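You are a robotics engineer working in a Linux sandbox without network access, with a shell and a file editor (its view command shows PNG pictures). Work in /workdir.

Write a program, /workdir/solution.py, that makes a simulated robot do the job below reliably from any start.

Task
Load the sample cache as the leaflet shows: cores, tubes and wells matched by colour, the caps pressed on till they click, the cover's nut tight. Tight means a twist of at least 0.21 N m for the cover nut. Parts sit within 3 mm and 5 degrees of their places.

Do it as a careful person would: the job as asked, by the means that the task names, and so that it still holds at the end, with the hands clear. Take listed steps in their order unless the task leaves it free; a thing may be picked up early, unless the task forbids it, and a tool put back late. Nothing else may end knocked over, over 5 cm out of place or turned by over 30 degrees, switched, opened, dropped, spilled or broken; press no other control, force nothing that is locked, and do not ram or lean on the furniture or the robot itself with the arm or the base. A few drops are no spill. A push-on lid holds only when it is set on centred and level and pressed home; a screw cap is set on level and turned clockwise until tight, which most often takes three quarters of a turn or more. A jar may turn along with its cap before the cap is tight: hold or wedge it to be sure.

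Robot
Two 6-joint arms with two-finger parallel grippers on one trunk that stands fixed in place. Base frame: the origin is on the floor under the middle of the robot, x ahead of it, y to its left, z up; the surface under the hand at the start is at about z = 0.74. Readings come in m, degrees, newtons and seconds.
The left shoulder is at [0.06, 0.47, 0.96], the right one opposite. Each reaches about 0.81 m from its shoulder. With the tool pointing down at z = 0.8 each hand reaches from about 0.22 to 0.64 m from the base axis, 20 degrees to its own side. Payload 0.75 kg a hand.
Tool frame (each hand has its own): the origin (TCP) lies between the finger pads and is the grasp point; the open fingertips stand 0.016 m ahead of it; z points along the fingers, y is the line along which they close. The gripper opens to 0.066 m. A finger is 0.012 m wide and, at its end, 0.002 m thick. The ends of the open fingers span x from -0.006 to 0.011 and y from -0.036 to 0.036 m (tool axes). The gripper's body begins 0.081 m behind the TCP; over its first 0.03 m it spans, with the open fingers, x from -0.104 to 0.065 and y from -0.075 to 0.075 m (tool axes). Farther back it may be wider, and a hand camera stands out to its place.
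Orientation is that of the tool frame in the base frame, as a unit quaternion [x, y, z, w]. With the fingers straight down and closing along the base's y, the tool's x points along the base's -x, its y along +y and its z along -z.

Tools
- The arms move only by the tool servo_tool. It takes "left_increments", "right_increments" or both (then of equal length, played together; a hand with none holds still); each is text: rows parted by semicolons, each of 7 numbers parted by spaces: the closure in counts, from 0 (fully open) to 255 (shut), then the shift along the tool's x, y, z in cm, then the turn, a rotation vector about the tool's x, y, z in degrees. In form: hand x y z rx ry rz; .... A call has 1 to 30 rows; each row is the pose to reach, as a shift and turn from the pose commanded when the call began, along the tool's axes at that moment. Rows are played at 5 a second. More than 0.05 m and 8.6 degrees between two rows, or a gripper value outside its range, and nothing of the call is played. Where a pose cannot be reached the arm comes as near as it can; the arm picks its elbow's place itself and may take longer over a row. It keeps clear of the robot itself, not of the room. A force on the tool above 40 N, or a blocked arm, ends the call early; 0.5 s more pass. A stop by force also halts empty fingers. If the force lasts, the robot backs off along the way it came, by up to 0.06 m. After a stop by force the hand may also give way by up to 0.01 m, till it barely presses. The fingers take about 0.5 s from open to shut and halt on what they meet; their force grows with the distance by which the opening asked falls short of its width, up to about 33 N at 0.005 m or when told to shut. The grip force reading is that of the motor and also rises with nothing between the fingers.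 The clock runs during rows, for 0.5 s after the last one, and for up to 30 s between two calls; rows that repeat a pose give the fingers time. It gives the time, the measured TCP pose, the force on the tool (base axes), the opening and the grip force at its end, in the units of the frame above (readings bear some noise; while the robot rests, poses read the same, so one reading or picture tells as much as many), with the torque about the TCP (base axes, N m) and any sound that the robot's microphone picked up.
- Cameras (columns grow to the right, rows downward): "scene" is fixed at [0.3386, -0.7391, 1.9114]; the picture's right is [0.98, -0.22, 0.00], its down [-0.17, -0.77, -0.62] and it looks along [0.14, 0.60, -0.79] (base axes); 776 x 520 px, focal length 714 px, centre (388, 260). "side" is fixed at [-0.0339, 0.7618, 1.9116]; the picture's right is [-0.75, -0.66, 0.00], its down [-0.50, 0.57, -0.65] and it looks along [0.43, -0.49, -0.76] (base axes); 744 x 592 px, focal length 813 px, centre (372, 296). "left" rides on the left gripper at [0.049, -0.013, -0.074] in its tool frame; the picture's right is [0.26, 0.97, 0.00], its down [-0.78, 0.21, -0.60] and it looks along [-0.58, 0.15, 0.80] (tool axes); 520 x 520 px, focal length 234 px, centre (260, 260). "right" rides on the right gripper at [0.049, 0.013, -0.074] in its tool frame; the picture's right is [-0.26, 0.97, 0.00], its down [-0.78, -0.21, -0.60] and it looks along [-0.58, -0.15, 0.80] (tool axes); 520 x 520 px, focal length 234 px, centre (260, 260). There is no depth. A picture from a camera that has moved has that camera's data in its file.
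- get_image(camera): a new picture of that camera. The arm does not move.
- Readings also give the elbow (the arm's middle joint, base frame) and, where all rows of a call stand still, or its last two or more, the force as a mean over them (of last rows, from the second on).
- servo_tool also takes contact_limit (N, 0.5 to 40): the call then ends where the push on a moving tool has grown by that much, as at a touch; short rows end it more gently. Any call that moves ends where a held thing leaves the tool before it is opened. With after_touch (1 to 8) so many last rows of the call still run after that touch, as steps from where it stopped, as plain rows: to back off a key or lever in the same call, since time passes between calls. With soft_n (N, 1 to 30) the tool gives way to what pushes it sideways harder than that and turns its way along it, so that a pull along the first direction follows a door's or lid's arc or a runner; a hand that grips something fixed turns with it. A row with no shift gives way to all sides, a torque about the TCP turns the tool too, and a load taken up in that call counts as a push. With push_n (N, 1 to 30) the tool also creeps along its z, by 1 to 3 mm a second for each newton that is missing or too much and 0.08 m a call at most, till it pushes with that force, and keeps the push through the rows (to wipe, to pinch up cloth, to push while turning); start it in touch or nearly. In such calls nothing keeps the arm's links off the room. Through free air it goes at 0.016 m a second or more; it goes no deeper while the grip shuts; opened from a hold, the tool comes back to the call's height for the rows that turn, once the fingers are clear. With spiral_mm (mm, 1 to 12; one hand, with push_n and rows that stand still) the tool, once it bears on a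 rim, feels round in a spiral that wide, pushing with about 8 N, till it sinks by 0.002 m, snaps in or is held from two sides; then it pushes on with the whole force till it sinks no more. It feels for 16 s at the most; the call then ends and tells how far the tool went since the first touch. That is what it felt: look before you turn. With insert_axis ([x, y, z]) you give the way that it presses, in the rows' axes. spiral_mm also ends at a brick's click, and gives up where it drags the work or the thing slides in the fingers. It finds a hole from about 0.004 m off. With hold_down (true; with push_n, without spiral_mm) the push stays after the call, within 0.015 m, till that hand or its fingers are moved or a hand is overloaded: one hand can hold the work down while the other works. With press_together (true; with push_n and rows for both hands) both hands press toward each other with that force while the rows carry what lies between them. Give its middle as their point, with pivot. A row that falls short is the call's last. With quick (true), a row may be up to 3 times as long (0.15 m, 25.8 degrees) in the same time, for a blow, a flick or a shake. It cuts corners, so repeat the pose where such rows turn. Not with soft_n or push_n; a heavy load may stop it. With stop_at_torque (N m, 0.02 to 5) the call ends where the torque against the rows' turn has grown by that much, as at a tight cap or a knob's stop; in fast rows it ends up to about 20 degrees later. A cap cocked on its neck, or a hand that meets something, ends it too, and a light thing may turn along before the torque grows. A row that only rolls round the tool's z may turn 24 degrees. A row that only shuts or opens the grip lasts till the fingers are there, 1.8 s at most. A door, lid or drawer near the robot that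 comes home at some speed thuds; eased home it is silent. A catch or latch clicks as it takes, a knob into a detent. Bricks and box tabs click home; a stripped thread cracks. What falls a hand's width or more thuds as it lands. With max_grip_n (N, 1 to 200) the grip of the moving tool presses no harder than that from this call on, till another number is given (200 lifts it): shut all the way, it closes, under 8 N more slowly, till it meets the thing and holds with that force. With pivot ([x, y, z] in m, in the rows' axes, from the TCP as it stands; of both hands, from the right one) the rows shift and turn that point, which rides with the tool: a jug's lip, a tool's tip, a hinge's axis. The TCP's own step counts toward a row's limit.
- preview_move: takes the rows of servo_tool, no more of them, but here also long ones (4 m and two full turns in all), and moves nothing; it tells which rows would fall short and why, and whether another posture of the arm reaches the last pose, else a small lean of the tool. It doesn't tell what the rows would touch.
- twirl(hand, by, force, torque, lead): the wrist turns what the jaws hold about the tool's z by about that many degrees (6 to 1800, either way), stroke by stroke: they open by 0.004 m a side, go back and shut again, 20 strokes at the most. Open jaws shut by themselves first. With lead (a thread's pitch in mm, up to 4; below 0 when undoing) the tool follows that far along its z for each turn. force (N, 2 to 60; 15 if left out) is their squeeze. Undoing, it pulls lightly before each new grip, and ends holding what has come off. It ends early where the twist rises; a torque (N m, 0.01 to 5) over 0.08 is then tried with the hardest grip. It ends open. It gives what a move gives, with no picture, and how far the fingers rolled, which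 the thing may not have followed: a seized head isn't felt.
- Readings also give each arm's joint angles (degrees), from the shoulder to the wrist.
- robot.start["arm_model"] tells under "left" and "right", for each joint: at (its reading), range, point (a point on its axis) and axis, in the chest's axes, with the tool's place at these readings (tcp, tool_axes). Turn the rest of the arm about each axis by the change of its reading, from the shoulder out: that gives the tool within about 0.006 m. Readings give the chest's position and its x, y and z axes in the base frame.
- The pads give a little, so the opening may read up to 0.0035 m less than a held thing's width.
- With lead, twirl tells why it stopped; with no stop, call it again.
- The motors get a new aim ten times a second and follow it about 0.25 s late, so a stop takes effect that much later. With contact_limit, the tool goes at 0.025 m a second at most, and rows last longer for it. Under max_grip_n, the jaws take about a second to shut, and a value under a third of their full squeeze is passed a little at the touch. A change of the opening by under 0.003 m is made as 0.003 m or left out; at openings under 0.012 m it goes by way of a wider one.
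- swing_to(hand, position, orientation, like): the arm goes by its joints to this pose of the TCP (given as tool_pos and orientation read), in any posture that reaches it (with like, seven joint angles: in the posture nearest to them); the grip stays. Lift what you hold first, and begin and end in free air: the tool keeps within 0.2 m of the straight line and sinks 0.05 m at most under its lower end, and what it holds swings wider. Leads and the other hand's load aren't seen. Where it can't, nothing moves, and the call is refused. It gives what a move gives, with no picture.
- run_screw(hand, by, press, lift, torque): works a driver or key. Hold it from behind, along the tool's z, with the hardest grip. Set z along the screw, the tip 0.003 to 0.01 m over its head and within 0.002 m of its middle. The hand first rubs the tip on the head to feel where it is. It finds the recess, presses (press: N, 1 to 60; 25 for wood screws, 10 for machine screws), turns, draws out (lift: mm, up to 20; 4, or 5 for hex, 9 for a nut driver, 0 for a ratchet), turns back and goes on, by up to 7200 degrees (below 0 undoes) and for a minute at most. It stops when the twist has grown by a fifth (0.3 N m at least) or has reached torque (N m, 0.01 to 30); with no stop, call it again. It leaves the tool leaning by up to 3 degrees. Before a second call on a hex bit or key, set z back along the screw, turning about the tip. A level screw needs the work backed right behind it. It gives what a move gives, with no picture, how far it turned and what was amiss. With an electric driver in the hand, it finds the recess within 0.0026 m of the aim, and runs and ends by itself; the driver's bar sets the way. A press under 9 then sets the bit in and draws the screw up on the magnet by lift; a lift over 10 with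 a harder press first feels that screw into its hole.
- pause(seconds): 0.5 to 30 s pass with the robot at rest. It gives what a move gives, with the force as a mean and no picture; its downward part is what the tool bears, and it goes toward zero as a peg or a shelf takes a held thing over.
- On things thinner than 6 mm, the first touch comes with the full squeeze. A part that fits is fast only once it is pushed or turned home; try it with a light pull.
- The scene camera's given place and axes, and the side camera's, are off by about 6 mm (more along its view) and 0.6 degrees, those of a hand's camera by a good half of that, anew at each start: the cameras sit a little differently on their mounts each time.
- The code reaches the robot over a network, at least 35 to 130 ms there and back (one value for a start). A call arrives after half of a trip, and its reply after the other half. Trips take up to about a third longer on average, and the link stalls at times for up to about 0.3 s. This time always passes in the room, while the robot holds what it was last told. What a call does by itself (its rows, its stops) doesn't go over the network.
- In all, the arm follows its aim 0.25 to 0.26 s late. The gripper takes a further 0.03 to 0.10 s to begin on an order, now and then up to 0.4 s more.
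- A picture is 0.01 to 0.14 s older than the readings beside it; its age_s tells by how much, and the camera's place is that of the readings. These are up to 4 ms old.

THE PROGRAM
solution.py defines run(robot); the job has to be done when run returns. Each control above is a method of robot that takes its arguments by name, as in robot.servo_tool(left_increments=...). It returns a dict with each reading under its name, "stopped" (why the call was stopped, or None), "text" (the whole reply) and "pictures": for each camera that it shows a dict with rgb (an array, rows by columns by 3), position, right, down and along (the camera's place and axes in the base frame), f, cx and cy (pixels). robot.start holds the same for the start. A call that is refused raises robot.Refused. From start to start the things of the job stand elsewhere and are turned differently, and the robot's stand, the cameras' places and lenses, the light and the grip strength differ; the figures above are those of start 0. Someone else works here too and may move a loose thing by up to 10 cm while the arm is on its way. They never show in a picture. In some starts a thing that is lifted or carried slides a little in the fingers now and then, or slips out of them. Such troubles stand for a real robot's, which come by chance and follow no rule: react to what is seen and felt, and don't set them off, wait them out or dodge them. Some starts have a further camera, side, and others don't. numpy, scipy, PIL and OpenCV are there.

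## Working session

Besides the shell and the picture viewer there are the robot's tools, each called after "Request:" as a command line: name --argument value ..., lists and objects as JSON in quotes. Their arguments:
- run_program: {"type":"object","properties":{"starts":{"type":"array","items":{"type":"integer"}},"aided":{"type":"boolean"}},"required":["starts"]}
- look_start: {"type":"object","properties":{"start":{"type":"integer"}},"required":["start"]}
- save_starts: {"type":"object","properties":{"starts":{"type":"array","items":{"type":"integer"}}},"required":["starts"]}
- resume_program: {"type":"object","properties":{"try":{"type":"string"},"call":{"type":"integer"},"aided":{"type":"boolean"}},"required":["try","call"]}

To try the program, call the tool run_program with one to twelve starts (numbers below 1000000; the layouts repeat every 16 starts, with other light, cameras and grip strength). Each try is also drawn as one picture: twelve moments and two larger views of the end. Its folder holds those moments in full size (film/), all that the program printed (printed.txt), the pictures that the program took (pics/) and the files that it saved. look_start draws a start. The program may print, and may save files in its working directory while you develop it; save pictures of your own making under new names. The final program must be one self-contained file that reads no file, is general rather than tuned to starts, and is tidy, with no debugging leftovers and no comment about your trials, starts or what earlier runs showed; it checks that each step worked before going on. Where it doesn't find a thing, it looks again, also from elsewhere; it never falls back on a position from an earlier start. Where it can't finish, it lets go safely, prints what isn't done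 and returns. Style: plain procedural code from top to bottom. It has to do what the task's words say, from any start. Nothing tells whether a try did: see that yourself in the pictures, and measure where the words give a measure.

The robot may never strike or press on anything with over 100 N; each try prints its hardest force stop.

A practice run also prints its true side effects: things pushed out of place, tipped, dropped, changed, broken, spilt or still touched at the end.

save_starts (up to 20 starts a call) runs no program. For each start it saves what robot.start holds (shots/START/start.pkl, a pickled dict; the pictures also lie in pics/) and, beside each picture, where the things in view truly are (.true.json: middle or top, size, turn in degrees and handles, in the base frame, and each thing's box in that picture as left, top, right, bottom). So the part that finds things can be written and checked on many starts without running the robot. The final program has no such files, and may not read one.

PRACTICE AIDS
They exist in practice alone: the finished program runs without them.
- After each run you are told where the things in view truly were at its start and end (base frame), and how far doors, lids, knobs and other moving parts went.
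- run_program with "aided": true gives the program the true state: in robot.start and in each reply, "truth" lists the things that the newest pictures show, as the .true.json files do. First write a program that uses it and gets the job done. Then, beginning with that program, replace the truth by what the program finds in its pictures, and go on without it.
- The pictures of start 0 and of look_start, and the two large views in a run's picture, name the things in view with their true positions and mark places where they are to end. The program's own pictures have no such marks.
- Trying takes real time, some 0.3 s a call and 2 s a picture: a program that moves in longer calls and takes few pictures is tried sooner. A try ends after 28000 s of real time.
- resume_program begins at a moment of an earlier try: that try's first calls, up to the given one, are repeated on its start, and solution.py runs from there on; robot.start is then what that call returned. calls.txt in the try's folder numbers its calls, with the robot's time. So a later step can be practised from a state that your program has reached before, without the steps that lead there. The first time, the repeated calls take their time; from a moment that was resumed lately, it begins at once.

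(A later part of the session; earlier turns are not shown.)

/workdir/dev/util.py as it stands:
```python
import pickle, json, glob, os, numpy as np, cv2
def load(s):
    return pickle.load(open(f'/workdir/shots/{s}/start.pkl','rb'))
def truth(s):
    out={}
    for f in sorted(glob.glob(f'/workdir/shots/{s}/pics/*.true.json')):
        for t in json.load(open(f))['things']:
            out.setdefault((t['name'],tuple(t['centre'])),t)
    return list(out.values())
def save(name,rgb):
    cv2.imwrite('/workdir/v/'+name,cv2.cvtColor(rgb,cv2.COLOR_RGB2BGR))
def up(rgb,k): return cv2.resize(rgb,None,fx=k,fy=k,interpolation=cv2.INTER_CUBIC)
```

```bash
cd /workdir && cat src/f.py
```

```text
# ---------------------------------------------------------------- finding the parts

# With the table's colour set to TABLE_RGB, a mark is one or two ranges of log red to green, log blue to green and log light.
TABLE_RGB = np.array([108, 130, 112])
MARKS = {"table": [((-0.38, -0.07), (-0.33, 0.03), (3.4, 5.6))],
         "wood": [((0.08, 0.42), (-0.9, -0.22), (3.9, 9))],
         "pale": [((-0.09, 0.12), (-0.26, 0.14), (4.4, 9))],
         "black": [((-0.1, 0.12), (-0.22, 0.14), (0, 4.7)), ((-0.15, 0.45), (-0.7, 0.14), (0, 4.05))],
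         "green": [((-1.3, -0.1), (-1.1, -0.4), (3.2, 9))],
         "red": [((0.62, 2), (-1, -0.1), (3.2, 4.65))],
         "brass": [((-0.1, 0.6), (-3, -0.9), (3.2, 9))],
         "blue": [((-0.9, -0.25), (0.3, 1), (3.8, 9))],
         "hollow": [((-9, 9), (-9, 9), (0, 4.05))]}

# The coloured stretch of each kind: radius, bottom, top.
PAINTED = {kind: np.array(row) * MM for kind, row in {"tube": (9.6, 0, 59.3), "core": (5.8, 0, 58), "cap": (12, 0, 23.8),
                                                      "spacer": (7.9, 0, 61.3), "cover": (12.5, 4, 16.3), "nut": (15.5, 4, 16)}.items()}

# Test points on a cylinder's picture: shares of its half length, of its radius sideways and lengthways, and of a margin likewise.
ON_FLANK = [(a, b, -np.sqrt(1 - b * b), 0, 0) for a in (-0.85, -0.42, 0, 0.42, 0.85) for b in (-0.62, 0, 0.62)]
ON_END = [(1, 0.68 * np.cos(angle), 0.68 * np.sin(angle), 0, 0) for angle in np.arange(0, 360, 60) * DEG]
BESIDE = [(a, s, 0, s, 0) for a in (-0.8, -0.27, 0.27, 0.8) for s in (-1, 1)] + [(s, b, 0.9 * s, 0, s) for s in (-1, 1) for b in (-0.4, 0.4)]


def balance(views):
    """Set each camera's colour balance by the table."""
    points = np.insert(plan_grid((0.25, -0.3), (0.68, 0.3), 5 * MM), 2, TABLE_Z, -1)
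    for hand in HANDS:
        seen = np.vstack([sample(view["rgb"], project(view, points))[sample(view["free"], project(view, points)) > 0.99]
                          for view in views if view["hand"] == hand])
        arm[hand]["gain"] = TABLE_RGB / np.median(seen[(seen[:, 1] > 1.05 * seen[:, 0]) & (seen[:, 1] > seen[:, 2])], 0)


def marked(view, mark, pixels):
    """How well these pixels have the colour of this mark, from 0 to 1."""
    if mark not in view:
        smooth = cv2.GaussianBlur(view["rgb"].astype(np.float32), (0, 0), 0.6)
        r, g, b = np.moveaxis(np.log(smooth * arm[view["hand"]]["gain"] + 8), -1, 0)
        inside = [[np.minimum(tone - low, high - tone) / soft
                   for tone, (low, high), soft in zip((r - g, b - g, (r + g + b) / 3), ranges, (0.07, 0.12, 0.35))] for ranges in MARKS[mark]]
        view[mark] = (np.clip(0.5 + np.min(inside, 1).max(0), 0, 1) * view["free"] * 255).astype(np.uint8)
    return sample(view[mark], pixels) / 255


def mark_of(part):
    return part["colour"] or {"cap": "pale", "spacer": "brass", "cover": "blue", "nut": "black"}[part["kind"]]


def map_ground(views):
    """Note where bare table and where wood shows; of the two wooden things, the narrow one is the higher."""
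    grid = plan_grid(MAP_LOW, MAP_HIGH, MAP_CELL)
    table, wood, seen = np.zeros((3,) + grid.shape[:2])
    for view in views:
        table += marked(view, "table", project(view, np.insert(grid, 2, TABLE_Z, -1))) > 0.7
        pixels = project(view, np.insert(grid, 2, BOARD_Z, -1))
        wood += marked(view, "wood", pixels)
        seen += sample(view["free"], pixels)
    table = table >= np.where(seen > 3.5, 2, 1)
    labels, count = ndimage.label(ndimage.binary_opening((wood > 0.45 * seen) & ~table, iterations=2))
    ground = np.where(table, TABLE_Z, np.nan)
    for label in range(1, count + 1):
        cells = np.argwhere(labels == label)[:, ::-1].astype(np.int32)
        if len(cells) * MAP_CELL ** 2 > 0.009:
            area = cv2.fillConvexPoly(np.zeros(table.shape, np.uint8), cv2.convexHull(cells), 1)
            ground[(area > 0) & ~table] = HOLDER_Z if min(cv2.minAreaRect(cells)[1]) * MAP_CELL < 0.165 else BOARD_Z
    room["unknown"] = np.isnan(ground)
    room["ground"] = ground[tuple(ndimage.distance_transform_edt(room["unknown"], return_indices=True)[1])]
    room["floor"] = room["ground"]


def map_heaps():
    """What is neither ground nor a known thing is taken for a heap that rises from its edge."""
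    grid = plan_grid(MAP_LOW, MAP_HIGH, MAP_CELL)
    for body, p, axes in bodies():
        for z in (0.005, 0.015, 0.025):
            room["unknown"] &= distance_to(np.insert(grid, 2, TABLE_Z + z, -1), body, p, axes) > 4 * MM
    depth = ndimage.distance_transform_edt(ndimage.binary_opening(np.pad(room["unknown"], 9, "edge"), iterations=2))[9:-9, 9:-9]
    room["floor"] = np.maximum(ndimage.maximum_filter(room["ground"], 3), TABLE_Z + np.minimum(1.5 * depth * MAP_CELL, 0.09))
    room["floor"][grid[..., 0] < PLATFORM_X] = PLATFORM_Z


def mask_known(views, skip=None):
    """Give each view a mask of the pixels that no known thing explains."""
    for view in views:
        view["open"] = view["free"].copy()
        for body, p, axes in bodies(skip):
            for piece in body[1:] if body is BODIES["cover"] else body:
                corners = p + body_points([piece + [0, 0, 1.5 * MM, 0, 1.5 * MM]]) @ axes.T
                if ((corners - view["eye"]) @ view["axes"][:, 2]).min() > 0.02:
                    cv2.fillConvexPoly(view["open"], cv2.convexHull(np.rint(project(view, corners)).astype(np.int32)), 0)


def blobs(views, marks, low, high):
    """For each mark, the places between two corners where the views agree on a small patch of it."""
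    cell = 4 * MM
    grid = np.stack(np.meshgrid(*[np.arange(a, b, cell) for a, b in zip(low, high)], indexing="ij"), -1)
    totals, seen = np.zeros((len(marks),) + grid.shape[:3], np.float32), 1
    for view in views:
        pixels = project(view, grid).astype(np.float32)
        shown = sample(view["open"], pixels)
        seen = seen + shown
        for total, mark in zip(totals, marks):
            total += marked(view, mark, pixels) * shown
    found = {}
    for total, mark in zip(totals, marks):
        share = total / seen
        patch = ndimage.gaussian_filter(share, 0.8) - ndimage.uniform_filter(share, (15, 15, 1))
        peaks = (patch == ndimage.maximum_filter(patch, (7, 7, 15))) & (patch > 0.15)
        found[mark] = grid[peaks][np.argsort(-patch[peaks])][:6]
    return found


def likeness(views, part, middles, directions):
    """For many poses at once: how much more the part's colour shows inside its outline than outside."""
    radius, bottom, top = PAINTED[part["kind"]]
    a, b, c, d, e = np.array(ON_FLANK + ON_END + BESIDE).T[:, None, :, None]
    total, seen = 0, 0.25
    for view in views:
        sight = unit(view["eye"] - middles)
        slant = (sight * directions).sum(1, keepdims=True)
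        toward, slant = directions * np.copysign(1, slant), np.abs(slant)
        side = unit(np.cross(toward, sight) + 1e-9)
        spine = middles[:, None] + a * (top - bottom) / 2 * toward[:, None]
        pixels = project(view, spine + (b * radius + d * 3 * MM) * side[:, None]
                         + (c * radius * slant[:, None] + e * 3 * MM) * np.cross(sight, side)[:, None])
        shown = sample(view["open"], pixels) * ~sunk(spine, view["eye"])
        values = marked(view, mark_of(part), pixels) * shown
        values, shown = (np.array([piece.mean(1) for piece in np.split(x, [len(ON_FLANK), -len(BESIDE)], 1)]) for x in (values, shown))
        flank, end = 2 * (top - bottom) * np.sqrt(1.001 - slant[:, 0] ** 2), np.pi * radius * slant[:, 0]
        inside, share = ((flank * x[0] + end * x[1] * (part["kind"] != "tube")) / (flank + end) for x in (values, shown))
        weight = share * shown[2] * (0.25 / np.linalg.norm(view["eye"] - middles, axis=1)) ** 2
        total, seen = total + weight * (inside / (share + 0.05) - values[2] / (shown[2] + 0.05)), seen + weight
    return total / seen


def nearest_views(views, p, count):
    showing = [view for view in views if sample(view["free"], project(view, p)[None])[0] > 0.9]
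    return sorted(showing, key=lambda view: np.linalg.norm(view["eye"] - p))[:count]


def best_likeness(views, part, place):
    """The resting pose near a place that looks most like the part, standing if in doubt: likeness, middle and direction."""
    chance = np.random.default_rng(0)
    radius, bottom, top = PAINTED[part["kind"]]
    views, found = nearest_views(views, place, 7), [(0, place, UP)]
    for tilt in (0, 1) if views else ():
        middles, directions = place[None], UP[None]
        for shift, swerve in ((0.008, 5), (0.005, 0.25), (0.003, 0.12), (0.0015, 0.06)):
            picks = chance.integers(len(middles), size=400 if tilt else 120)
            directions = unit(directions[picks] + tilt * swerve * chance.normal(size=(len(picks), 3)))
            middles = middles[picks] + shift * (chance.normal(size=(len(picks), 3)) + chance.normal(size=(len(picks), 1)) * directions)
            under = np.abs(directions[:, 2]) * (top + bottom) / 2 + radius * np.hypot(*directions[:, :2].T)
            rest = floor_at(middles) + 2 * MM if tilt else np.minimum(floor_at(middles, "ground"), BOARD_Z)
            middles[:, 2] = np.clip(middles[:, 2], TABLE_Z + under, rest + under)
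            scores = likeness(views, part, middles, directions)
            best = np.argsort(-scores)[:12]
            middles, directions = middles[best], directions[best]
        found.append((scores[best[0]] - 0.06 * tilt, middles[0], directions[0]))
    return max(found, key=lambda entry: entry[0])


def right_way_round(views, part, p, axes):
    """From -1 to 1: whether a tube's pale neck, or a cap's dark mouth, is at the end where this pose has it."""
    if part["kind"] not in ("tube", "cap"):
        return 0
    total, seen = np.zeros(2), np.full(2, 0.2)
    for view in views:
        sight = unit(view["eye"] - p) @ axes
        if part["kind"] == "tube":
            front = [9 * MM * about_z(angle * DEG) @ unit(sight * [1, 1, 0]) for angle in (-35, -12, 12, 35)]
            ends = np.array([[z * MM * UP + out for z in zs for out in front] for zs in ((63, 67), (3, 7))])
            mark, level, weights = "pale", 0, np.full(2, min(np.hypot(*sight[:2]), 0.7) ** 2)
        else:
            ends = np.array([[z * UP + 4 * MM * spin[:, 0] for spin in SPINS[::6]] for z in (0, LENGTH["cap"])])
            mark, level, weights = "hollow", 0.5, np.clip(np.array([-1, 1]) * sight[2] - 0.2, 0, 0.5)
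        points = p + ends @ axes.T
        pixels = project(view, points)
        weights *= (sample(view["free"], pixels) * ~sunk(points, view["eye"])).min(1)
        total, seen = total + weights * (marked(view, mark, pixels).mean(1) - level), seen + weights
    return (total / seen) @ [1, -1]


def fit_shape(views, part, p, axes, spread, reaches):
    """Fit a part's outline where the other things do not hide it; the cover's disc is clear."""
    blocks = [(body[1:] if body is BODIES["cover"] else body, place, turned) for body, place, turned in bodies(part)]
    fit = fit_edges(views, SHAPES[part["kind"]], p, axes, spread, reaches, blocks)
    fit["score"] = fit["support"] * fit["count"] / (fit["count"] + 10) + 0.3 * right_way_round(views, part, fit["p"], fit["axes"])
    return fit


def fit_loose(views, part, p, axes, shift, reaches):
    """Fit a part that rests somewhere; a tall one that stands is taken to stand nearly plumb."""
    stands = abs(axes[2, 2]) > np.cos(4 * DEG) and LENGTH[part["kind"]] > 0.02
    tilt = np.eye(3) * (0.7 if stands else 7) * DEG
    spread = np.block([[np.diag([shift, shift, 2 * MM]), np.cross(axes[:, 2] * LENGTH[part["kind"]] / 2, tilt).T], [0 * tilt, tilt]])
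    fit = fit_shape(views, part, p, axes, spread, reaches)
    fit["score"] -= 30 * max(TABLE_Z - 2 * MM - (fit["p"] + body_points(BODIES[part["kind"]]) @ fit["axes"].T)[:, 2].min(), 0)
    return fit


def settle(views, part, middle, direction):
    """The best fit of a part whose coloured stretch lies about here and about this way."""
    kind, (radius, bottom, top) = part["kind"], PAINTED[part["kind"]]
    views, direction, half = nearest_views(views, middle, 4), direction * np.copysign(1, direction[2]), (bottom + top) / 2
    ground = floor_at(middle, "ground")
    if kind == "cap":
        starts = [(np.r_[middle[:2], ground + radius], way) for way in [UP, -UP] + [spin[:, 0] for spin in SPINS[::2]]]
    elif kind in ("cover", "nut"):
        starts = [(middle, way) for way in [UP] + [spin @ about_y(20 * DEG)[:, 2] for spin in SPINS[::6]]]
    elif direction[2] > 0.8:
        starts = [(np.r_[middle[:2], z + half], UP) for z in (TABLE_Z, BOARD_Z, HOLDER_Z) if z <= max(ground, BOARD_Z)] + [(middle, direction)]
    else:
        ways = (direction, -direction) if kind == "tube" else (direction,)
        starts = [(middle + slide * MM * way, unit(way + pitch * UP)) for way in ways for slide, pitch in ((0, 0), (-5, 0), (5, 0), (0, -0.2), (0, 0.2))]
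    fits = [fit_loose(views, part, place - way * half, axes_along(way), 3 * MM, (6, 4, 2.5, 1.5, 1.5)) for place, way in starts]
    return max(fits, key=lambda fit: fit["score"] + 0.04 * fit["axes"][2, 2])


def find_parts(views, low=(0.2, -0.48), high=(0.73, 0.56)):
    """Look between two corners for the parts whose place is not known, for the plainest first."""
    for least in (1.4, 1.2, 1.0):
        wanted = [part for part in parts if part["frame"] is None]
        if not wanted or not views:
            return
        mask_known(views)
        places = blobs(views, sorted({mark_of(part) for part in wanted}), [*low, TABLE_Z + 0.006], [*high, TABLE_Z + 0.08])
        finds = []
        for sort, part in {(part["kind"], part["colour"]): part for part in wanted}.items():
            poses = sorted((best_likeness(views, part, place) for place in places[mark_of(part)]), key=lambda entry: -entry[0])
            for score, middle, direction in poses[:5 if part["kind"] == "cap" else 3]:
                if score > max(least - 1.1, 0.2):
                    fit = settle(views, part, middle, direction)
                    finds.append((score + fit["score"], fit, sort))
                    fit['dbg'] = np.array([least, score, fit['support'], score + fit['score']])
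        for score, fit, sort in sorted(finds, key=lambda find: -find[0]):
            part = next((part for part in wanted if part["frame"] is None and (part["kind"], part["colour"]) == sort), None)
            middle = fit["p"] + fit["axes"][:, 2] * LENGTH[sort[0]] / 2
            apart = all(distance_to(middle, *solid) > 3 * MM for solid in bodies())
            if DEBUG and apart: say('     cand', sort, fit['dbg'], middle * 1000, fit['axes'][:, 2], 'free' if part else '')
            if not part and apart: link['false'] = max(link.get('false', 0), score)
            if part and score > least and apart:
                part['dbg'] = fit['dbg']
                put(part, "room", fit["p"], fit["axes"])


def middle_of(part):
    p, axes = part_pose(part)
    return p + axes[:, 2] * LENGTH[part["kind"]] / 2


def refit_loose(views, part):
    """Measure a loose part anew in close views; tells whether it is still about where it was."""
    mask_known(views, part)
    score, middle, direction = best_likeness(views, part, middle_of(part))
    fit = fit_loose(views, part, part["p"], part["axes"], 4 * MM, (9, 6, 4, 2.5, 1.5, 1.5))
    other = settle(views, part, middle, direction)
    say('  refit', round(score, 2), [(round(float(f["support"]), 2), round(float(f["score"]), 2), (f["p"] - part["p"]) / MM, f["axes"][:, 2]) for f in (fit, other)])
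    fit = other if other["score"] > fit["score"] + 0.06 else fit
    if fit["score"] + min(score, 0.4) < 0.8:
        return False
    put(part, "room", fit["p"], fit["axes"])
    return True


def refit_held(views, part):
    """Measure how a part sits between the fingers; it may have slid or swung in their plane."""
    tip, tool = pose(part["frame"])
    grip, (p, axes) = tip + tool @ GRIP_POINT, part_pose(part)
    stubby = part["kind"] in ("cap", "nut")
    tilt = tool * np.array([1, 1 if stubby else 4, 1]) * DEG
    spread = np.block([[tool * np.array([2.5, 0.8, 2.5]) * MM, np.cross(tilt.T, p - grip).T], [0 * tilt, tilt]])
    fits = []
    for angle in (0, -6, 6, -12, 12, -20, 20, -30, 30):
        swung = turn(tool[:, 1] * angle * DEG)
        for slide in (0, -5, -10) if abs(angle) in (0, 12) else (0,):
            fit = fit_shape(views, part, grip + swung @ (p - grip + slide * MM * axes[:, 2]), swung @ axes, spread, (8, 5, 3, 2, 1.5, 1.5))
            fits.append(dict(fit, score=fit["score"] - 0.08 * (angle != 0) - 0.05 * (slide != 0)))
    fit = max(fits, key=lambda fit: fit["score"])
    say('  held', [f is fit for f in fits].index(True), round(float(fit["support"]), 2), fit["count"], round(float(fit["score"]), 2), round(float(fits[0]["score"]), 2), (fit["p"] - p) @ tool / MM, turn_vector(fit["axes"] @ axes.T) @ tool / DEG)
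    if fit["support"] > 0.45:
        put(part, part["frame"], fit["p"], fit["axes"])
    return fit["support"] > 0.45
```

```bash
cd /workdir && cat src/g.py src/h.py
```

```text
# ---------------------------------------------------------------- the base

# Camera places (for the left hand; mirrored for the right) with the hand's heading and lean, to see all of the table.
SURVEY = (((0.26, 0.20, 1.05), -10, 8), ((0.28, 0.02, 1.05), 0, 14), ((0.35, 0.03, 0.98), 0, 10), ((0.38, 0, 0.99), -5, 35),
          ((0.37, 0.11, 1.0), 0, 30), ((0.36, 0.20, 0.98), -10, 6), ((0.48, 0.22, 0.99), -18, 18), ((0.36, 0.25, 1.0), 0, 28),
          ((0.50, 0.39, 0.99), -30, 14), ((0.36, 0.39, 1.0), -12, 27))
# Heading, lean and roll of the hand for the looks at the base that calibrate an arm.
CALIBRATION = ((0, 0, 0), (50, 30, 0), (0, 15, -90), (0, 30, -155), (0, 55, 0), (-50, 30, 0), (0, 15, 140))


def survey(hand):
    """Pictures of this hand's half of the table."""
    park(OTHER[hand])
    views = []
    for eye, heading, lean in SURVEY:
        axes = tool_axes(SIDE[hand] * heading * DEG, lean * DEG)
        q = solve(hand, np.array(eye) * [1, SIDE[hand], 1] - axes @ CAMERA_PLACE[hand], axes)
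        if q is not None:
            travel(hand, q)
            views.append(look(hand))
            see_base(views[-1])
    return views


def calibrate_arm(hand):
    park(OTHER[hand])
    for heading, lean, roll in CALIBRATION:
        top = base_pose()[0] + BASE_HEIGHT * UP
        axes = tool_axes(heading_to(hand, top) + SIDE[hand] * heading * DEG, lean * DEG) @ about_z(SIDE[hand] * roll * DEG)
        q = solve(hand, top - (0.145 + 0.0006 * lean) * axes[:, 2], axes)
        if q is not None:
            travel(hand, q)
            see_base(look(hand))


def look_from(hand, target, swerve=0.0, distance=0.09, height=0.15, skip=None):
    """A view of the target from a place that the hand can get to, or None."""
    q = viewpoint(hand, target, heading_to(hand, target) + swerve, distance, height, skip)
    if q is None:
        return None
    travel(hand, q)
    return look(hand)


def nearer_hand(p):
    return "left" if p[1] > 0 else "right"


def find_base(hand, moved=False):
    """Look at the base afresh, and from farther off and with the other hand if it is not where it was."""
    for looker, swerve, far in ((hand, 0, 1), (hand, 0.6, 1.7), (OTHER[hand], 0, 1.7), (hand, -0.6, 1.7)):
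        view = look_from(looker, base_pose()[0] + 0.05 * UP, swerve, 0.1 * far, 0.15 * far)
        if view and see_base(view, moved):
            return True
    return False


def drag_way():
    """Points from the base to its home, over bare table and clear of the parts."""
    start = base_pose()[0]
    rim = 0.054 * np.array([spin[:, 0] for spin in SPINS])
    loose = [(BODIES[part["kind"]], *part_pose(part)) for part in parts if part["frame"] == "room"]
    gap = ndimage.distance_transform_edt(room["floor"] < TABLE_Z + 4 * MM) * MAP_CELL
    best = (-np.inf,)
    for bend in plan_grid((0.3, -0.2), (0.52, 0.26), 0.02).reshape(-1, 2):
        way = np.array([start, np.r_[bend, TABLE_Z], HOME])
        points = np.vstack([np.linspace(a, b, 14) for a, b in zip(way, way[1:])])[:, None] + rim
        cells = np.rint((points[..., :2] - MAP_LOW) / MAP_CELL).astype(int)
        least = gap[cells[..., 0], cells[..., 1]].min(1)
        for solid in loose:
            if np.linalg.norm(points[:, 0] - solid[1], axis=1).min() < 0.2:
                least = np.minimum(least, distance_to(points + 0.01 * UP, *solid).min(1))
        score = np.minimum(least, 0.02).mean() + np.minimum(least[2:], 0.015).min() - 0.04 * np.linalg.norm(np.diff(way, axis=0), axis=1).sum()
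        if score > best[0]:
            best = score, way
    way = best[1]
    return [start] + [p for a, b in zip(way, way[1:]) if np.linalg.norm(b - a) > 0.005
                      for p in np.linspace(a, b, int(np.linalg.norm(b - a) / 0.03) + 2)[1:]]


def drag_plan(way):
    """The hand and its joints along the way that hold the stud as low as there is room."""
    body, best = hand_points(0.02), (-np.inf, None, None)
    loose = [(BODIES[part["kind"]], *part_pose(part)) for part in parts if part["frame"] == "room"]
    for hand in HANDS:
        for height in (0.06, 0.075, 0.09, 0.105):
            for swerve in np.array([0, 20, -20, 40, -40]) * DEG:
                path = []
                for p in way:
                    lean = np.interp(np.linalg.norm((p - SHOULDER[hand])[:2]), [0.56, 0.73], [20, 45]) * DEG
                    axes = tool_axes(heading_to(hand, p) + swerve, lean)
                    path.append(solve(hand, p + height * UP + 2 * MM * axes[:, 2], axes))
                cost = 0.1 * height + 2 * MM * abs(swerve) + 0.02 * np.linalg.norm(way[0] - SHOULDER[hand])
                if all(q is not None for q in path) and 0.008 - cost > best[0]:
                    least = min(0.008, clearance(placed(hand, path[0], body), (bodies(), None)) + 2 * MM,
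                                *(clearance(placed(hand, q, body), (loose, None)) for q in path[1:]))
                    if least - cost > best[0]:
                        best = least - cost, hand, path
    return best[1:]


def drag_base():
    """Take the base by its stud and slide it towards its home, where both hands reach it from above."""
    way = drag_way()
    hand, path = drag_plan(way)
    if hand is None:
        return
    park(OTHER[hand])
    travel(hand, lifted(hand, path[0], 0.085))
    if not see_base(look(hand)) or np.linalg.norm(base_pose()[0] - way[0]) > 4 * MM:
        find_base(hand)
        return
    set_fingers(hand, 0.024)
    line(hand, *pose(hand, path[0]), step=0.012)
    set_fingers(hand, 0)
    lag = np.zeros(6)
    for q, last, p in zip(path[1:], way, way[1:]):
        if not 5 * MM < arm[hand]["opening"] < 11 * MM:
            break
        force = 10 * unit(p - last) + 5 * UP
        stopped = play(hand, [press(hand, q, pose(hand, q)[0], force, q - arm[hand]["q"]) + lag] * 2, step=0.008)["stopped"]
        lag[0] += 0.6 * (q - arm[hand]["q"])[0]
        if stopped:
            break
    relax(hand)
    p = pose(hand)[0]
    base_places.append(np.r_[p[:2], base_places[-1][2]])
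    set_fingers(hand, 0.024)
    rise(hand, TABLE_Z + 0.155 - p[2])
    set_fingers(hand, FULL_OPENING)
    find_base(hand, True)


def base_at_home():
    for _ in range(5):
        if np.linalg.norm(base_pose()[0] - HOME) < 0.025:
            return True
        drag_base()
    return np.linalg.norm(base_pose()[0] - HOME) < 0.05


# ---------------------------------------------------------------- taking stock


def take_stock(views):
    """Map the table and find all loose parts in these views."""
    for part in parts:
        if part["frame"] == "room":
            part["frame"] = None
    balance([aim_view(view) for view in views])
    map_ground(views)
    find_parts(views)
    map_heaps()
    say('stock', [(p['kind'], p['colour'], p['frame'] and (round(p['dbg'][3], 2) if p['frame'] == 'room' else p['frame'])) for p in parts])


def look_round():
    """Survey the table, and look more closely all over it if something is missing; gives the views."""
    views = survey("right") + survey("left")
    take_stock(views)
    if not base_places or any(part["frame"] is None for part in parts):
        for y in (-0.38, -0.2, -0.04, 0.04, 0.2, 0.38):
            for x in (0.3, 0.47, 0.64):
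                p = np.array([x, y, TABLE_Z])
                view = look_from(nearer_hand(p), p, 0.5 * np.sign(y), 0.07, 0.22)
                if view:
                    see_base(view)
                    views.append(view)
        take_stock(views)
    return views


# ---------------------------------------------------------------- where parts go

# For each kind, in mm over the table: its foot when seated, the mouth that it passes, and how far over the seat it may be let go.
SEATS = {"tube": (8, 32.5, (0, 5, 10, 15)), "core": (30, 78.4, (10, 14, 18, 24)), "cap": (67.3, 78.4, (0,)),
         "spacer": (32, 125, (5, 15, 25, 35)), "cover": (93.3, 125, (0,)), "nut": (118.5, 125, (0,))}


def seat_of(part):
    p, axes = base_pose()
    return p + axes @ WELLS.get(part.get("well"), np.zeros(3)) + SEATS[part["kind"]][0] * MM * UP


def seat_targets(part):
    drops = SEATS[part["kind"]][2]
    return [(0.1 * (drop - drops[0]) * MM, seat_of(part) + drop * MM * UP, np.eye(3)) for drop in drops]


def free_spots(part):
    """For each hand, a place on bare table near it with much room round it."""
    grid = np.insert(plan_grid((0.27, -0.34), (0.44, 0.34), 0.01), 2, TABLE_Z, -1)
    cells = np.rint((grid[..., :2] - MAP_LOW) / MAP_CELL).astype(int)
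    gap = (ndimage.distance_transform_edt(room["floor"] < TABLE_Z + 4 * MM) * MAP_CELL)[cells[..., 0], cells[..., 1]]
    for solid in bodies(part):
        gap = np.minimum(gap, distance_to(grid + 0.01 * UP, *solid))
    scores = [np.minimum(gap, 0.1) - 0.2 * np.linalg.norm(grid[..., :2] - [0.36, 0.19 * SIDE[hand]], axis=-1) for hand in HANDS]
    return [grid.reshape(-1, 3)[score.argmax()] for score in scores]


def stand_targets(part):
    return [(0, spot, np.eye(3)) for spot in free_spots(part)]


def lay_targets(part):
    """Poses on its side, best with the foot pointing away from the nearer shoulder."""
    targets = []
    for spot in free_spots(part):
        for swerve in np.arange(-90, 91, 30) * DEG:
            direction = -about_z(heading_to(nearer_hand(spot), spot) + swerve)[:, 0]
            foot = spot + WIDTH[part["kind"]] / 2 * UP - direction * LENGTH[part["kind"]] / 2
            targets.append((0.8 * MM * abs(swerve), foot, axes_along(direction)))
    return targets


def steepest(part):
    """How far the hand may lean when it seats this part."""
    return 30 if part["kind"] == "cap" else 55


def plan_for(part):
    """A way to pick a part: to its seat if that can be, else to stand it near by, else to lay it down the better way round."""
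    plan = plan_move(part, seat_targets(part), range(-steepest(part), steepest(part) + 1, 5))
    plan = plan or plan_move(part, stand_targets(part), range(-55, 56, 5))
    return plan or plan_move(part, lay_targets(part), [lean * sign for lean in range(40, 141, 10) for sign in (1, -1)])


def goal_for(part):
    """For a held part: whether it can go to its seat, and the joints that bring it there or else onto the table."""
    hand, around = part["frame"], (bodies(part), None)
    if -part["axes"][2, 2] > np.cos((steepest(part) + 4) * DEG):
        q = drop_pose(hand, part["kind"], part, seat_targets(part), around)[1]
        if q is not None:
            return True, q
    q = drop_pose(hand, part["kind"], part, stand_targets(part), around)[1]
    return False, drop_pose(hand, part["kind"], part, lay_targets(part), around)[1] if q is None else q


# ---------------------------------------------------------------- picking and placing


def holds(part):
    """Tells whether the fingers are still on the part; if not, its place is no longer known."""
    hand = part["frame"]
    if -7.5 * MM * (1 if part["kind"] == "nut" else 0.6) < arm[hand]["opening"] - WIDTH[part["kind"]] < 3 * MM:
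        return True
    say('  LOST', arm[hand]["opening"])
    part["frame"] = None
    set_fingers(hand, WIDTH[part["kind"]] + 14 * MM)
    rise(hand, 0.05)
    set_fingers(hand, FULL_OPENING)
    return False


def foot_at(part, q):
    p, axes = pose(part["frame"], q)
    return p + axes @ part["p"]


def close_in(hand, p, axes, step):
    """Go straight to a pose, and make up for what the soft joints fall short of it."""
    for _ in range(3):
        reply = line(hand, p, axes, step)
        say('    off', (pose(hand)[0] - p) / MM)
        if reply["stopped"] or np.linalg.norm((pose(hand)[0] - p) * [1, 1, 0.5]) < 0.9 * MM:
            break
    return not reply["stopped"]


def pick_up(part):
    kind, plan = part["kind"], plan_for(part)
    if plan is None:
        say('  NO PLAN')
        part["frame"] = None
        return
    hand = plan["hand"]
    say('  plan', hand, plan['q'] / DEG, 'lean', round(np.arccos(-plan['grip']['axes'][2, 2]) / DEG), 'score', round(plan['score'] / MM, 1))
    set_fingers(hand, FULL_OPENING)
    views = [look_from(hand, middle_of(part), 0.6 * SIDE[hand], 0.08, 0.12, part)]
    if not travel(hand, lifted(hand, plan["q"], 0.045)):
        return
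    if not refit_loose([view for view in views + [look(hand)] if view], part):
        part["frame"] = None
        return
    q = pick_pose(hand, part, plan["grip"], (bodies(part), None), near=plan["q"])[1]
    if q is None or np.linalg.norm(pose(hand, q)[0] - pose(hand, plan["q"])[0]) > 0.012:
        return
    set_fingers(hand, WIDTH[kind] + 10 * MM)
    line(hand, *pose(hand, lifted(hand, q, 0.025)))
    reached = close_in(hand, *pose(hand, q), 0.008)
    if not reached or np.linalg.norm(pose(hand)[0] - pose(hand, q)[0]) > 5 * MM:
        rise(hand, 0.05)
        return
    set_fingers(hand, 0)
    say('  shut', arm[hand]['opening'])
    put(part, hand, part["p"], part["axes"])
    along = unit(part["axes"][:, 2] * [1, 0, 1])
    middle = (part["p"] + part["axes"][:, 2] * ((GRIP_POINT - part["p"]) @ part["axes"][:, 2])) * [1, 0, 1]
    part.update(p=middle - along * ((GRIP_POINT - part["p"]) @ part["axes"][:, 2]), axes=axes_along(along))
    if holds(part):
        rise(hand, 0.03, 0.008)
        holds(part)


def bring_to(part, foot, direction):
    """The tool pose nearest to the present one that has the part's foot here and its axis this way."""
    now = part_pose(part)[1][:, 2]
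    normal = np.cross(now, direction)
    axes = turn(unit(normal + 1e-12) * np.arctan2(np.linalg.norm(normal), now @ direction)) @ pose(part["frame"])[1]
    return foot - axes @ part["p"], axes


def let_go(part, frame, wider):
    hand = part["frame"]
    place = part_pose(part)
    set_fingers(hand, WIDTH[part["kind"]] + wider)
    put(part, frame, *place)
    rise(hand, 0.04)
    set_fingers(hand, FULL_OPENING)


def put_down(part, q):
    """Set a held part on the table as these joints would."""
    hand = part["frame"]
    foot, direction = foot_at(part, q), pose(hand, q)[1] @ part["axes"][:, 2]
    say('  put down', foot / MM, direction, q / DEG)
    if not travel(hand, lifted(hand, q, 0.03)) or not holds(part):
        return
    refit_held([look(hand)], part)
    if part_pose(part)[1][:, 2] @ direction < np.cos(8 * DEG):
        return
    line(hand, *bring_to(part, foot + 8 * MM * UP, direction), step=0.008)
    line(hand, *bring_to(part, foot - 0.5 * MM * UP, direction), step=0.003)
    if holds(part):
        let_go(part, "room", 14 * MM)


def measure_over_base(part):
    """Find the base and the held part in the same two views, one from each hand; gives whether both were found."""
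    hand, looker = part["frame"], OTHER[part["frame"]]
    foot, closing = part_pose(part)[0], pose(hand)[1][:, 1]
    swerve = wrap(2 * (np.arctan2(closing[1], closing[0]) - heading_to(looker, foot))) / 2
    views = [view for view in (look_from(looker, foot, swerve, 0.18, 0.11, part), look(hand)) if view]
    found = False
    for view in views:
        found |= see_base(view, not found, not found)
    say('  base', found, len(views), (base_places[-1] - base_places[-2]) / [MM, MM, DEG])
    if not found:
        find_base(looker, True)
    return holds(part) and refit_held([aim_view(view) for view in views], part) and found


def press_cap(part):
    """Push a cap that sits on its tube's neck down till it clicks."""
    hand = part["frame"]
    for forces in ((8, 15, 20, 24), (12, 20, 25), (15, 22, 27)):
        for force in forces:
            q = solve(hand, *bring_to(part, np.r_[seat_of(part)[:2], part_pose(part)[0][2]], UP), arm[hand]["q"])
            reply = play(hand, [press(hand, arm[hand]["q"] if q is None else q, middle_of(part), -force * UP)] * 3, step=0.003)
            say('   press', force, (part_pose(part)[0] - seat_of(part)) / MM, reply[hand + '_wrist_force'])
            if clicked(reply):
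                relax(hand)
                return True
        relax(hand)
    return False


def clicked(reply):
    return "snap" in reply["text"] or "click" in reply["text"]


def is_seated(part, hand):
    """Look whether a part that was let go stands at its seat; one that sticks above it counts as loose again."""
    kind = part["kind"]
    for looker, swerve in ((OTHER[hand], None), (hand, 0.7), (hand, -0.7)):
        view = look(looker) if swerve is None else look_from(looker, seat_of(part) + LENGTH[kind] * UP, swerve, 0.14, 0.1, part)
        if view is None:
            continue
        see_base(view, search=False)
        spread = np.r_[np.array([0.7, 0.7, 2]) * MM, [1.5 * DEG] * 3]
        fits = [fit_shape([aim_view(view)], part, seat_of(part) + lift * MM * UP, np.eye(3), spread, (4, 3, 2, 1.5)) for lift in (0, 6, 12, 18, 24, 30)]
        fit = max(fits, key=lambda fit: fit["score"] - 0.08 * (fit is not fits[0]))
        say('  seated?', round(float(fit["support"]), 2), fit["count"], (fit["p"] - seat_of(part)) / MM, [round(float(f["score"]), 2) for f in fits])
        if fit["support"] > 0.5 and fit["count"] > 20 and abs(fit["p"][2] - seat_of(part)[2]) < 3 * MM:
            put(part, "base", seat_of(part), np.eye(3))
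            return True
    put(part, "room", fit["p"], fit["axes"]) if fit["support"] > 0.6 else part.update(frame=None)
    return False


def set_in(part, q):
    """Bring a held part over its seat, measure there, and lower it in."""
    hand, kind = part["frame"], part["kind"]
    mouth, end = TABLE_Z + SEATS[kind][1] * MM, foot_at(part, q)[2]
    if not travel(hand, lifted(hand, q, mouth + 0.012 - end)) or not holds(part) or not measure_over_base(part):
        return
    say('  ', tr(part))

    def at(z):
        return bring_to(part, np.r_[seat_of(part)[:2], z], UP)

    goal = solve(hand, *at(end), q)
    if goal is None or np.linalg.norm(pose(hand, goal)[0] - pose(hand, q)[0]) > 8 * MM or np.abs(goal - q).max() > 12 * DEG:
        return
    close_in(hand, *at(mouth + 3 * MM), 0.005)
    reply = line(hand, *at(mouth - 7 * MM), step=0.004)
    say('   in', (part_pose(part)[0] - np.r_[seat_of(part)[:2], mouth - 7 * MM]) / MM, reply[hand + '_wrist_force'])
    if part_pose(part)[0][2] > mouth - 2.5 * MM:
        say('   BLOCKED')
        rise(hand, 0.015, 0.005)
        return
    if kind == "cap":
        if not (clicked(reply) or press_cap(part)):
            rise(hand, 0.025, 0.004)
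            return
    elif end < mouth - 8 * MM:
        reply = line(hand, *at(end), step=0.008)
        say('   end', (part_pose(part)[0] - np.r_[seat_of(part)[:2], end]) / MM, reply[hand + '_wrist_force'])
    let_go(part, "base", 7 * MM)
    is_seated(part, hand)
    say('  ', tr(part))


def mount(part):
    """Get a part from wherever it is to its seat; tells whether it is there."""
    searches = 0
    for _ in range(16):
        say('==', part['kind'], part['colour'], part['frame'], 'call', link['robot'].n); checkpoint()
        if part["frame"] == "base":
            return True
        if part["frame"] is None:
            searches += 1
            if searches > 3:
                return False
            look_round()
        elif part["frame"] == "room":
            if np.linalg.norm(base_pose()[0] - HOME) > 0.05:
                base_at_home()
            pick_up(part)
        elif holds(part):
            to_seat, q = goal_for(part)
            if q is None:
                return False
            set_in(part, q) if to_seat else put_down(part, q)
    return part["frame"] == "base"
```

```bash
cd /workdir && cat dev/dbg.py dev/m3.py dev/truthparts.py dev/lib.py dev/lg.py; ls dev runs
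```

```text
# ======== development harness
import pickle, time, traceback
np.set_printoptions(precision=2, suppress=True, linewidth=200)
LOG = []
OUT = open('out.txt', 'w')
def say(*a):
    print(*a, file=OUT, flush=True)
class Spy:
    def __init__(s, robot):
        s.robot = robot; s.start = robot.start; s.Refused = robot.Refused; s.n = 0; s.t0 = time.time()
    def __getattr__(s, name):
        def call(**kw):
            r = getattr(s.robot, name)(**kw); s.n += 1
            q = {k: v for k, v in r.items() if k != 'pictures'}
            q['pictures'] = {c: {k: v for k, v in P.items() if k != 'rgb'} for c, P in r.get('pictures', {}).items()}
            LOG.append((s.n, name, kw, q, {h: {k: (v.copy() if isinstance(v, np.ndarray) else v) for k, v in arm[h].items() if k in ('q', 'aim', 'error', 'opening', 'closure')} for h in HANDS}))
            if r.get('stopped'): say('  !', s.n, name, r['stopped'][:200])
            extra = [l for l in r['text'].split('\n') if l and not l.startswith(('time', 'left_', 'right_', 'chest', 'left joints', 'right joints', 'stop'))]
            if extra and name != 'get_image': say('  >', s.n, name, extra)
            return r
        return call
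def true(name):
    r = link['robot'].get_image(camera='scene')
    return [t for t in r['truth'] if t['name'] == name]
def checkpoint():
    import os
    os.makedirs('ck',exist_ok=True)
    pickle.dump((arm,parts,base_places,sightings,{k:v for k,v in room.items() if k!='views'},{k:v for k,v in link.items() if k!='robot'}),open('ck/%d.pkl'%link['robot'].n,'wb'))
def restore():
    if link['robot'].start['time']<1: return False
    f=open('/workdir/dev/resume.txt').read().strip(); a,p,b,s,r,l=pickle.load(open(f,'rb'))
    for h in HANDS: arm[h].update(a[h])
    parts[:]=p; base_places[:]=b; sightings[:]=s; room.update(r); link.update(l); link['robot'].n=int(f.split('/')[-1][:-4]); return True
def run(robot):
    link['robot'] = Spy(robot); note(robot.start)
    try:
        main()
    except Exception:
        say(traceback.format_exc()); print(traceback.format_exc()[-600:])
    finally:
        pickle.dump((LOG, {h: arm[h]['error'] for h in HANDS}, base_places, link.get('keep')), open('log.pkl', 'wb'))
        say('calls', link['robot'].n, 'real', round(time.time() - link['robot'].t0))
exec(open('/workdir/dev/truthparts.py').read())
DRAG=(10,5)
def tr(part):
    T=link['robot'].get_image(camera='scene')['truth']; p,R=part_pose(part); c=p+R[:,2]*LENGTH[part['kind']]/2
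    C=[t for t in T if NAMES.get(t['name'])==(part['kind'],part['colour'])]; B=[t for t in T if t['name']=='cache base']
    if not C: return 'unseen'
    t=min(C,key=lambda t:np.linalg.norm(t['centre']-c+link['off'])); s='truth %s tilt %s z %s'%((t['centre']+link['off']-c)/MM,t['tilt'],t['foot_top_z'])
    if B: s+=' base %s %s'%((B[0]['centre']+link['off']-base_pose()[0])[:2]/MM,B[0]['yaw'])
    return s
def refit(part,views,spread):
    p,R=part_pose(part); blocks=[(b[-1:] if len(b)>1 and b[0,2]<.052 else b,x,y) for b,x,y in bodies(part)]
    f=fit_edges([aim_view(v) for v in views],SHAPES[part['kind']],p,R,spread,(8,5,3,2,1.5,1.5),blocks)
    say('  refit',(f['p']-p)/MM,f['axes'][:2,2]/DEG,f['count'],round(f['support'],2)); put(part,part['frame'],f['p'],f['axes']); return f
def seat(part):
    w=WELLS[part['well']] if part.get('well') else np.zeros(3)
    z,mouth,drops={'tube':(SEAT,32.5,(0,5,10,15)),'core':(30,SEAT+70.4,(10,14,18,24)),'cap':(SEAT+59.3,SEAT+70.4,(0,)),'spacer':(32,125,(5,15,25,35)),'cover':(93.3,125,(0,)),'nut':(122,125,(0,))}[part['kind']]
    b,R=base_pose(); p=b+R@w+z*MM*UP
    return p,TABLE_Z+mouth*MM,[((d-drops[0])*.1*MM,p+d*MM*UP,np.eye(3)) for d in drops]
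SEAT=8
def off(hand,q):
    r=LOG[-1][3]; return 'off %s %s F %s'%((pose(hand)[0]-pose(hand,q)[0])/MM,turn_vector(pose(hand)[1]@pose(hand,q)[1].T)/DEG,r[hand+'_wrist_force'])
def do(part):
    kind=part['kind']; say('==',kind,part['colour'],'call',link['robot'].n); checkpoint()
    plan=plan_move(part,seat(part)[2],[0] if kind=='nut' else range(-45,50,5)); hand=plan['hand']
    mid=part['p']+UP*LENGTH[kind]*.6
    v1=look_from(hand,mid,.6*SIDE[hand],.08,.12,part); travel(hand,lifted(hand,plan['q'],.045)); v2=look(hand)
    refit(part,[v for v in (v1,v2) if v],[.005,.005,.001]+[DEG if kind!='cover' else 8*DEG]*3)
    s,q=pick_pose(hand,part,plan['grip'],(bodies(part),None)); set_fingers(hand,WIDTH[kind]+.01)
    line(hand,*pose(hand,lifted(hand,q,.025))); line(hand,*pose(hand,q),step=.008); say('  down',hand,q/DEG,off(hand,q))
    set_fingers(hand,0); say('  shut',arm[hand]['opening'],off(hand,q)); put(part,hand,part['p'],part['axes'])
    rise(hand,.03,.008); say('  up',arm[hand]['opening'],part['p']/MM)
    p,mouth,targets=seat(part); s,q=drop_pose(hand,kind,part,targets,(bodies(part),None))
    def foot(q): a,R=pose(hand,q); return a+R@part['p']
    travel(hand,lifted(hand,q,mouth+.012-foot(q)[2])); o=OTHER[hand]
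    y=pose(hand)[1][:,1]; hd=np.arctan2(y[1],y[0]); mid=part_pose(part)[0]
    sw=wrap(2*(hd-heading_to(o,mid)))/2
    v1=look_from(o,mid,sw,.18,.11,part); v2=look(hand); say('  sw',round(sw/DEG),arm[o]['q']/DEG)
    a=v1 and see_base(v1,True,False); b=see_base(v2,not a,False); say('  base',a,b,(base_places[-1]-base_places[-2])/[MM,MM,DEG])
    R=pose(hand)[1]; g=pose(hand)[0]+R@GRIP_POINT; S=np.zeros((6,6)); S[:3,:3]=R*[.003,.001,.003]; S[3:,3:]=R*np.array([1,5,1])*DEG; S[:3,3:]=np.cross(S[3:,3:].T,mid-g).T
    refit(part,[v for v in (v1,v2) if v],S); say('  ',tr(part))
    p,mouth,targets=seat(part); Rp=part_pose(part)[1]; spin=about_z(np.arctan2(Rp[1,0]-Rp[0,1],Rp[0,0]+Rp[1,1])); R=spin@part['axes'].T
    def at(z): return np.r_[p[:2],z]-R@part['p'],R
    zend=foot(q)[2]
    line(hand,*at(mouth+.003),step=.005); say('  mouth',off(hand,solve(hand,*at(mouth+.003))))
    if kind=='nut': return hand,at,mouth
    if kind=='cap':
        for z in (.004,.008,.012): line(hand,*at(mouth-z),step=.003); say('  in',z,off(hand,solve(hand,*at(mouth-z))))
        for F in (5,10,15,20,25,30):
            a=part_pose(part)[0]; q=solve(hand,*at(a[2])); r=play(hand,[press(hand,q,pose(hand)[0]+pose(hand)[1]@GRIP_POINT,-F*UP)]*3,step=.003)
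            say('  press',F,round((mouth-part_pose(part)[0][2])/MM,1),off(hand,q),arm[hand]['opening'])
            if 'click' in r['text']: break
        relax(hand)
    else:
        line(hand,*at(mouth-.007),step=.004); say('  in',off(hand,solve(hand,*at(mouth-.007))))
        line(hand,*at(zend),step=.008); say('  end',round((zend-p[2])/MM),off(hand,solve(hand,*at(zend))))
    set_fingers(hand,WIDTH[kind]+.007); put(part,'base',p,np.eye(3)); rise(hand,.035); set_fingers(hand,.066); say('  ',tr(part))
def main():
    if not restore(): first()
    rest()
def first():
    T=link['robot'].start['truth']; parts_from_truth(T,0); keep=parts[:]; parts[:]=[]
    b=[t for t in T if t['name']=='cache base'][0]
    for h in HANDS: park(h)
    survey('right'); survey('left'); link['off']=np.r_[base_pose()[0][:2]-b['centre'][:2],0]; parts_from_truth(T,link['off']); say('off',link['off']/MM,len(sightings),len(base_places))
    base_at_home(); say(base_places[-1])
    for h in HANDS: calibrate_arm(h)
    say(len(sightings),len(base_places)); o=link['off']; link['off']=np.r_[base_pose()[0][:2]-true('cache base')[0]['centre'][:2],0]; say('off',link['off']/MM)
    for part in parts: part['p']=part['p']+link['off']-o
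def rest():
    wells=[c for c in COLOURS if not any(p['kind']=='cap' and p['frame']=='base' and p['well']==c for p in parts)]
    for kind in ('tube','core','cap','spacer','cover','nut'):
        for part in [p for p in parts if p['kind']==kind and p['frame']=='room']:
            if kind in ('tube','core','cap'): part['well']=part['colour'] or wells.pop()
            r=do(part)
    hand,at,mouth=r
    line(hand,*at(mouth-.009),step=.003); say('  in',off(hand,solve(hand,*at(mouth-.009))))
    park(OTHER[hand]); z=pose(hand)[0][2]; checkpoint(); say('call',link['robot'].n)
    def centre(z,j6):
        p=np.r_[base_pose()[0][:2],z]; q=solve(hand,p,tool_axes(heading_to(hand,p),0)); q[5]=j6; return q
    for i in range(12):
        j=arm[hand]['q'][5]; r=roll(hand,152*DEG-j,12*DEG,stop_at_torque=.2); turned=arm[hand]['q'][5]-j; z-=turned/2/np.pi*1.25*MM
        say('stroke',i,round(turned/DEG),r[hand+'_moment'],off(hand,centre(z,arm[hand]['q'][5])),arm[hand]['opening'],tr(part)[30:70],link['robot'].n)
        if r['stopped']: break
        set_fingers(hand,.043); roll(hand,-300*DEG,23*DEG); q=centre(z,arm[hand]['q'][5]); say('   back',off(hand,q)); follow(hand,[q]); set_fingers(hand,0); say('   shut',off(hand,q))
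    for i in range(6):
        r=roll(hand,4*DEG,1*DEG); say('more',round(arm[hand]['q'][5]/DEG,1),r[hand+'_moment'],arm[hand]['opening'],tr(part)[30:])
        if abs(r[hand+'_moment'][2])>.5: break
NAMES={'red tube':('tube','red'),'green tube':('tube','green'),'black tube':('tube','black'),'red sandstone core':('core','red'),'green olivine core':('core','green'),'black basalt core':('core','black'),'seal cap':('cap',None),'brass spacer':('spacer',None),'cache cover':('cover',None),'cover nut':('nut',None)}
def parts_from_truth(T,off):
    parts[:]=[]; G=plan_grid(MAP_LOW,MAP_HIGH,MAP_CELL); F=np.full(G.shape[:2],TABLE_Z); F[G[...,0]<.2]=.83
    for t in T:
        c=np.array(t['centre'])+off
        if t['name'] in NAMES:
            k,col=NAMES[t['name']]; parts.append(dict(kind=k,colour=col,frame='room',p=c-UP*LENGTH[k]/2,axes=np.eye(3)))
        if t['name'] in ('core holder','cap board'):
            L=(G-c[:2])@about_z(t['yaw']*DEG)[:2,:2]; F[(np.abs(L)<np.array(t['size'][:2])/2+.002).all(-1)]=.764 if 'core' in t['name'] else .748
    room['floor']=F
import pickle,sys,time,glob,json
for _n in sorted(glob.glob('/workdir/src/[a-y].py')): exec(compile(open(_n).read(),_n,'exec'))
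sys.path.insert(0,'/workdir/dev'); from plot import grid as gridim, plot
np.set_printoptions(precision=2,suppress=True,linewidth=200)
def loadlog(d): return pickle.load(open(f'/workdir/runs/{d}/log.pkl','rb'))
def logviews(d,hand=None):
    L,err,bp,keep=loadlog(d)
    if len(err['left'])==12:
        C=pickle.load(open('/workdir/dev/cal18.pkl','rb'))[d]; err,bp=C['err'],C['bp']
    for h in HANDS: arm[h]['error']=err[h]
    base_places[:]=bp; out=[]; files={c:sorted(glob.glob(f'/workdir/runs/{d}/pics/*_{c}.png'),key=lambda f:int(f.split('/')[-1].split('_')[0]))[1:] for c in HANDS}
    for n,name,kw,r,a in L:
        for c,P in r['pictures'].items():
            if c in HANDS and (hand is None or c==hand):
                fn=[files[c].pop(0)]
                if not fn: continue
                P=dict(P,rgb=cv2.imread(fn[0])[...,::-1].copy())
                for h in HANDS: arm[h].update(q=a[h]['q'],opening=a[h]['opening'])
                v=make_view(c,P); v.update(n=n,arms=a,truth=r.get('truth')); out.append(v)
    return out
def bgr(v): return np.clip(v['rgb'],0,255).astype(np.uint8)[...,::-1].copy()
from util import truth
RUNS=['008_start0','009_start17','008_start2','009_start19','008_start5','009_start22','009_start23','008_start8','009_start25','009_start26','009_start27','009_start28','009_start29','009_start31']
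NAMES={'red tube':'red tube','green tube':'green tube','black tube':'black tube','red sandstone core':'red core','green olivine core':'green core','black basalt core':'black core','seal cap':'cap','brass spacer':'spacer','cache cover':'cover','cover nut':'nut'}
def parts_true(d):
    s=int(d.split('start')[1])%16
    b=[t for t in truth(s) if t['name']=='cache base'][0]; off=np.r_[base_places[0][:2]-b['centre'][:2],0]
    return [dict(t,kind=NAMES[t['name']],c=np.array(t['centre'])+off) for t in truth(s) if t['name'] in NAMES]
def dataset(d):
    sightings[:]=[{'hand':h} for h in HANDS]*9
    return logviews(d)
def crop(v,c,half,size=150):
    u=project(v,c); r=half/np.linalg.norm(c-v['eye'])*v['f']; k=size/(2*r)
    M=np.array([[k,0,size/2-k*u[0]],[0,k,size/2-k*u[1]]]); return cv2.warpAffine(bgr(v),M,(size,size),flags=cv2.INTER_CUBIC),M
def nearest(V,c,n=1):
    W=[v for v in V if sample(v['free'],project(v,c)[None])[0]>.9]; return sorted(W,key=lambda v:np.linalg.norm(v['eye']-c))[:n]
ALL=RUNS+['010_start4']
def true_parts(d):
    out=[]
    for t in parts_true(d):
        k=t['kind'].split()[-1]; col=t['kind'].split()[0] if ' ' in t['kind'] else None
        out.append(dict(kind=k,colour=col,c=t['c'],tilt=t['tilt'],yaw=t['yaw'],ftz=t['foot_top_z']))
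    return out
DEBUG=False; say=print
def recal(V):
    sightings[:]=[]; base_places[:]=[]
    for h in HANDS: arm[h]['error']=np.zeros(18)
    for v in V: see_base(aim_view(v))
    for v in V: aim_view(v)
exec(open('/workdir/dev/lib.py').read())
L,err,bp,keep=loadlog(sys.argv[1]); a,b=int(sys.argv[2]),int(sys.argv[3]); np.set_printoptions(precision=1)
for h in HANDS: arm[h]['error']=err[h]
for i,(n,name,kw,r,st) in enumerate(L):
    if not a<=n<=b: continue
    h=kw.get('hand') or ('left' if 'left_increments' in kw else 'right' if 'right_increments' in kw else None)
    if h is None:
        if name!='pause': print(n,name,kw)
        continue
    nx=L[min(i+1,len(L)-1)][4][h]; rows=len(kw.get(h+'_increments','').split(';'))
    print(n,name[:5],h[0],rows,'t%.0f'%r['time'],'p',pose(h,nx['q'])[0]*1000,'q',nx['q']/DEG,'lag',(nx['aim']+slack(nx['q'])[0]-nx['q'])/DEG,r['stopped'] or '')
dev:
all25.sh
all30.sh
an1.py
an2.py
an3.py
an4.py
an5.py
an6.py
an7.py
cal.pkl
cal18.pkl
cal2.pkl
cal3.pkl
dbg.py
fit0.py
kin.py
lg.py
lib.py
m1.py
m2.py
m3.py
mot0.py
plot.py
poses.pkl
resume.txt
sight.pkl
t1.pkl
t1.py
t10.py
t11.py
t12.py
t13.py
t14.py
t15.py
t16.py
t2.py
t20.py
t21.py
t22.py
t23.py
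t24.py
t25.py
t26.py
t27.py
t28.py
t29.py
t3.py
t30.py
t4.py
t5.py
t6.py
t7.py
t8.py
t9.py
truthparts.py
util.py

runs:
002_start0
003_start0
003_start14
003_start3
005_start1
005_start14
005_start4
006_start14
006_start4
007_start0
007_start14
007_start4
008_start0
008_start2
008_start5
008_start8
009_start17
009_start19
009_start22
009_start23
009_start25
009_start26
009_start27
009_start28
009_start29
009_start31
010_start23
010_start4
011_start23
011_start4
012_start23
```

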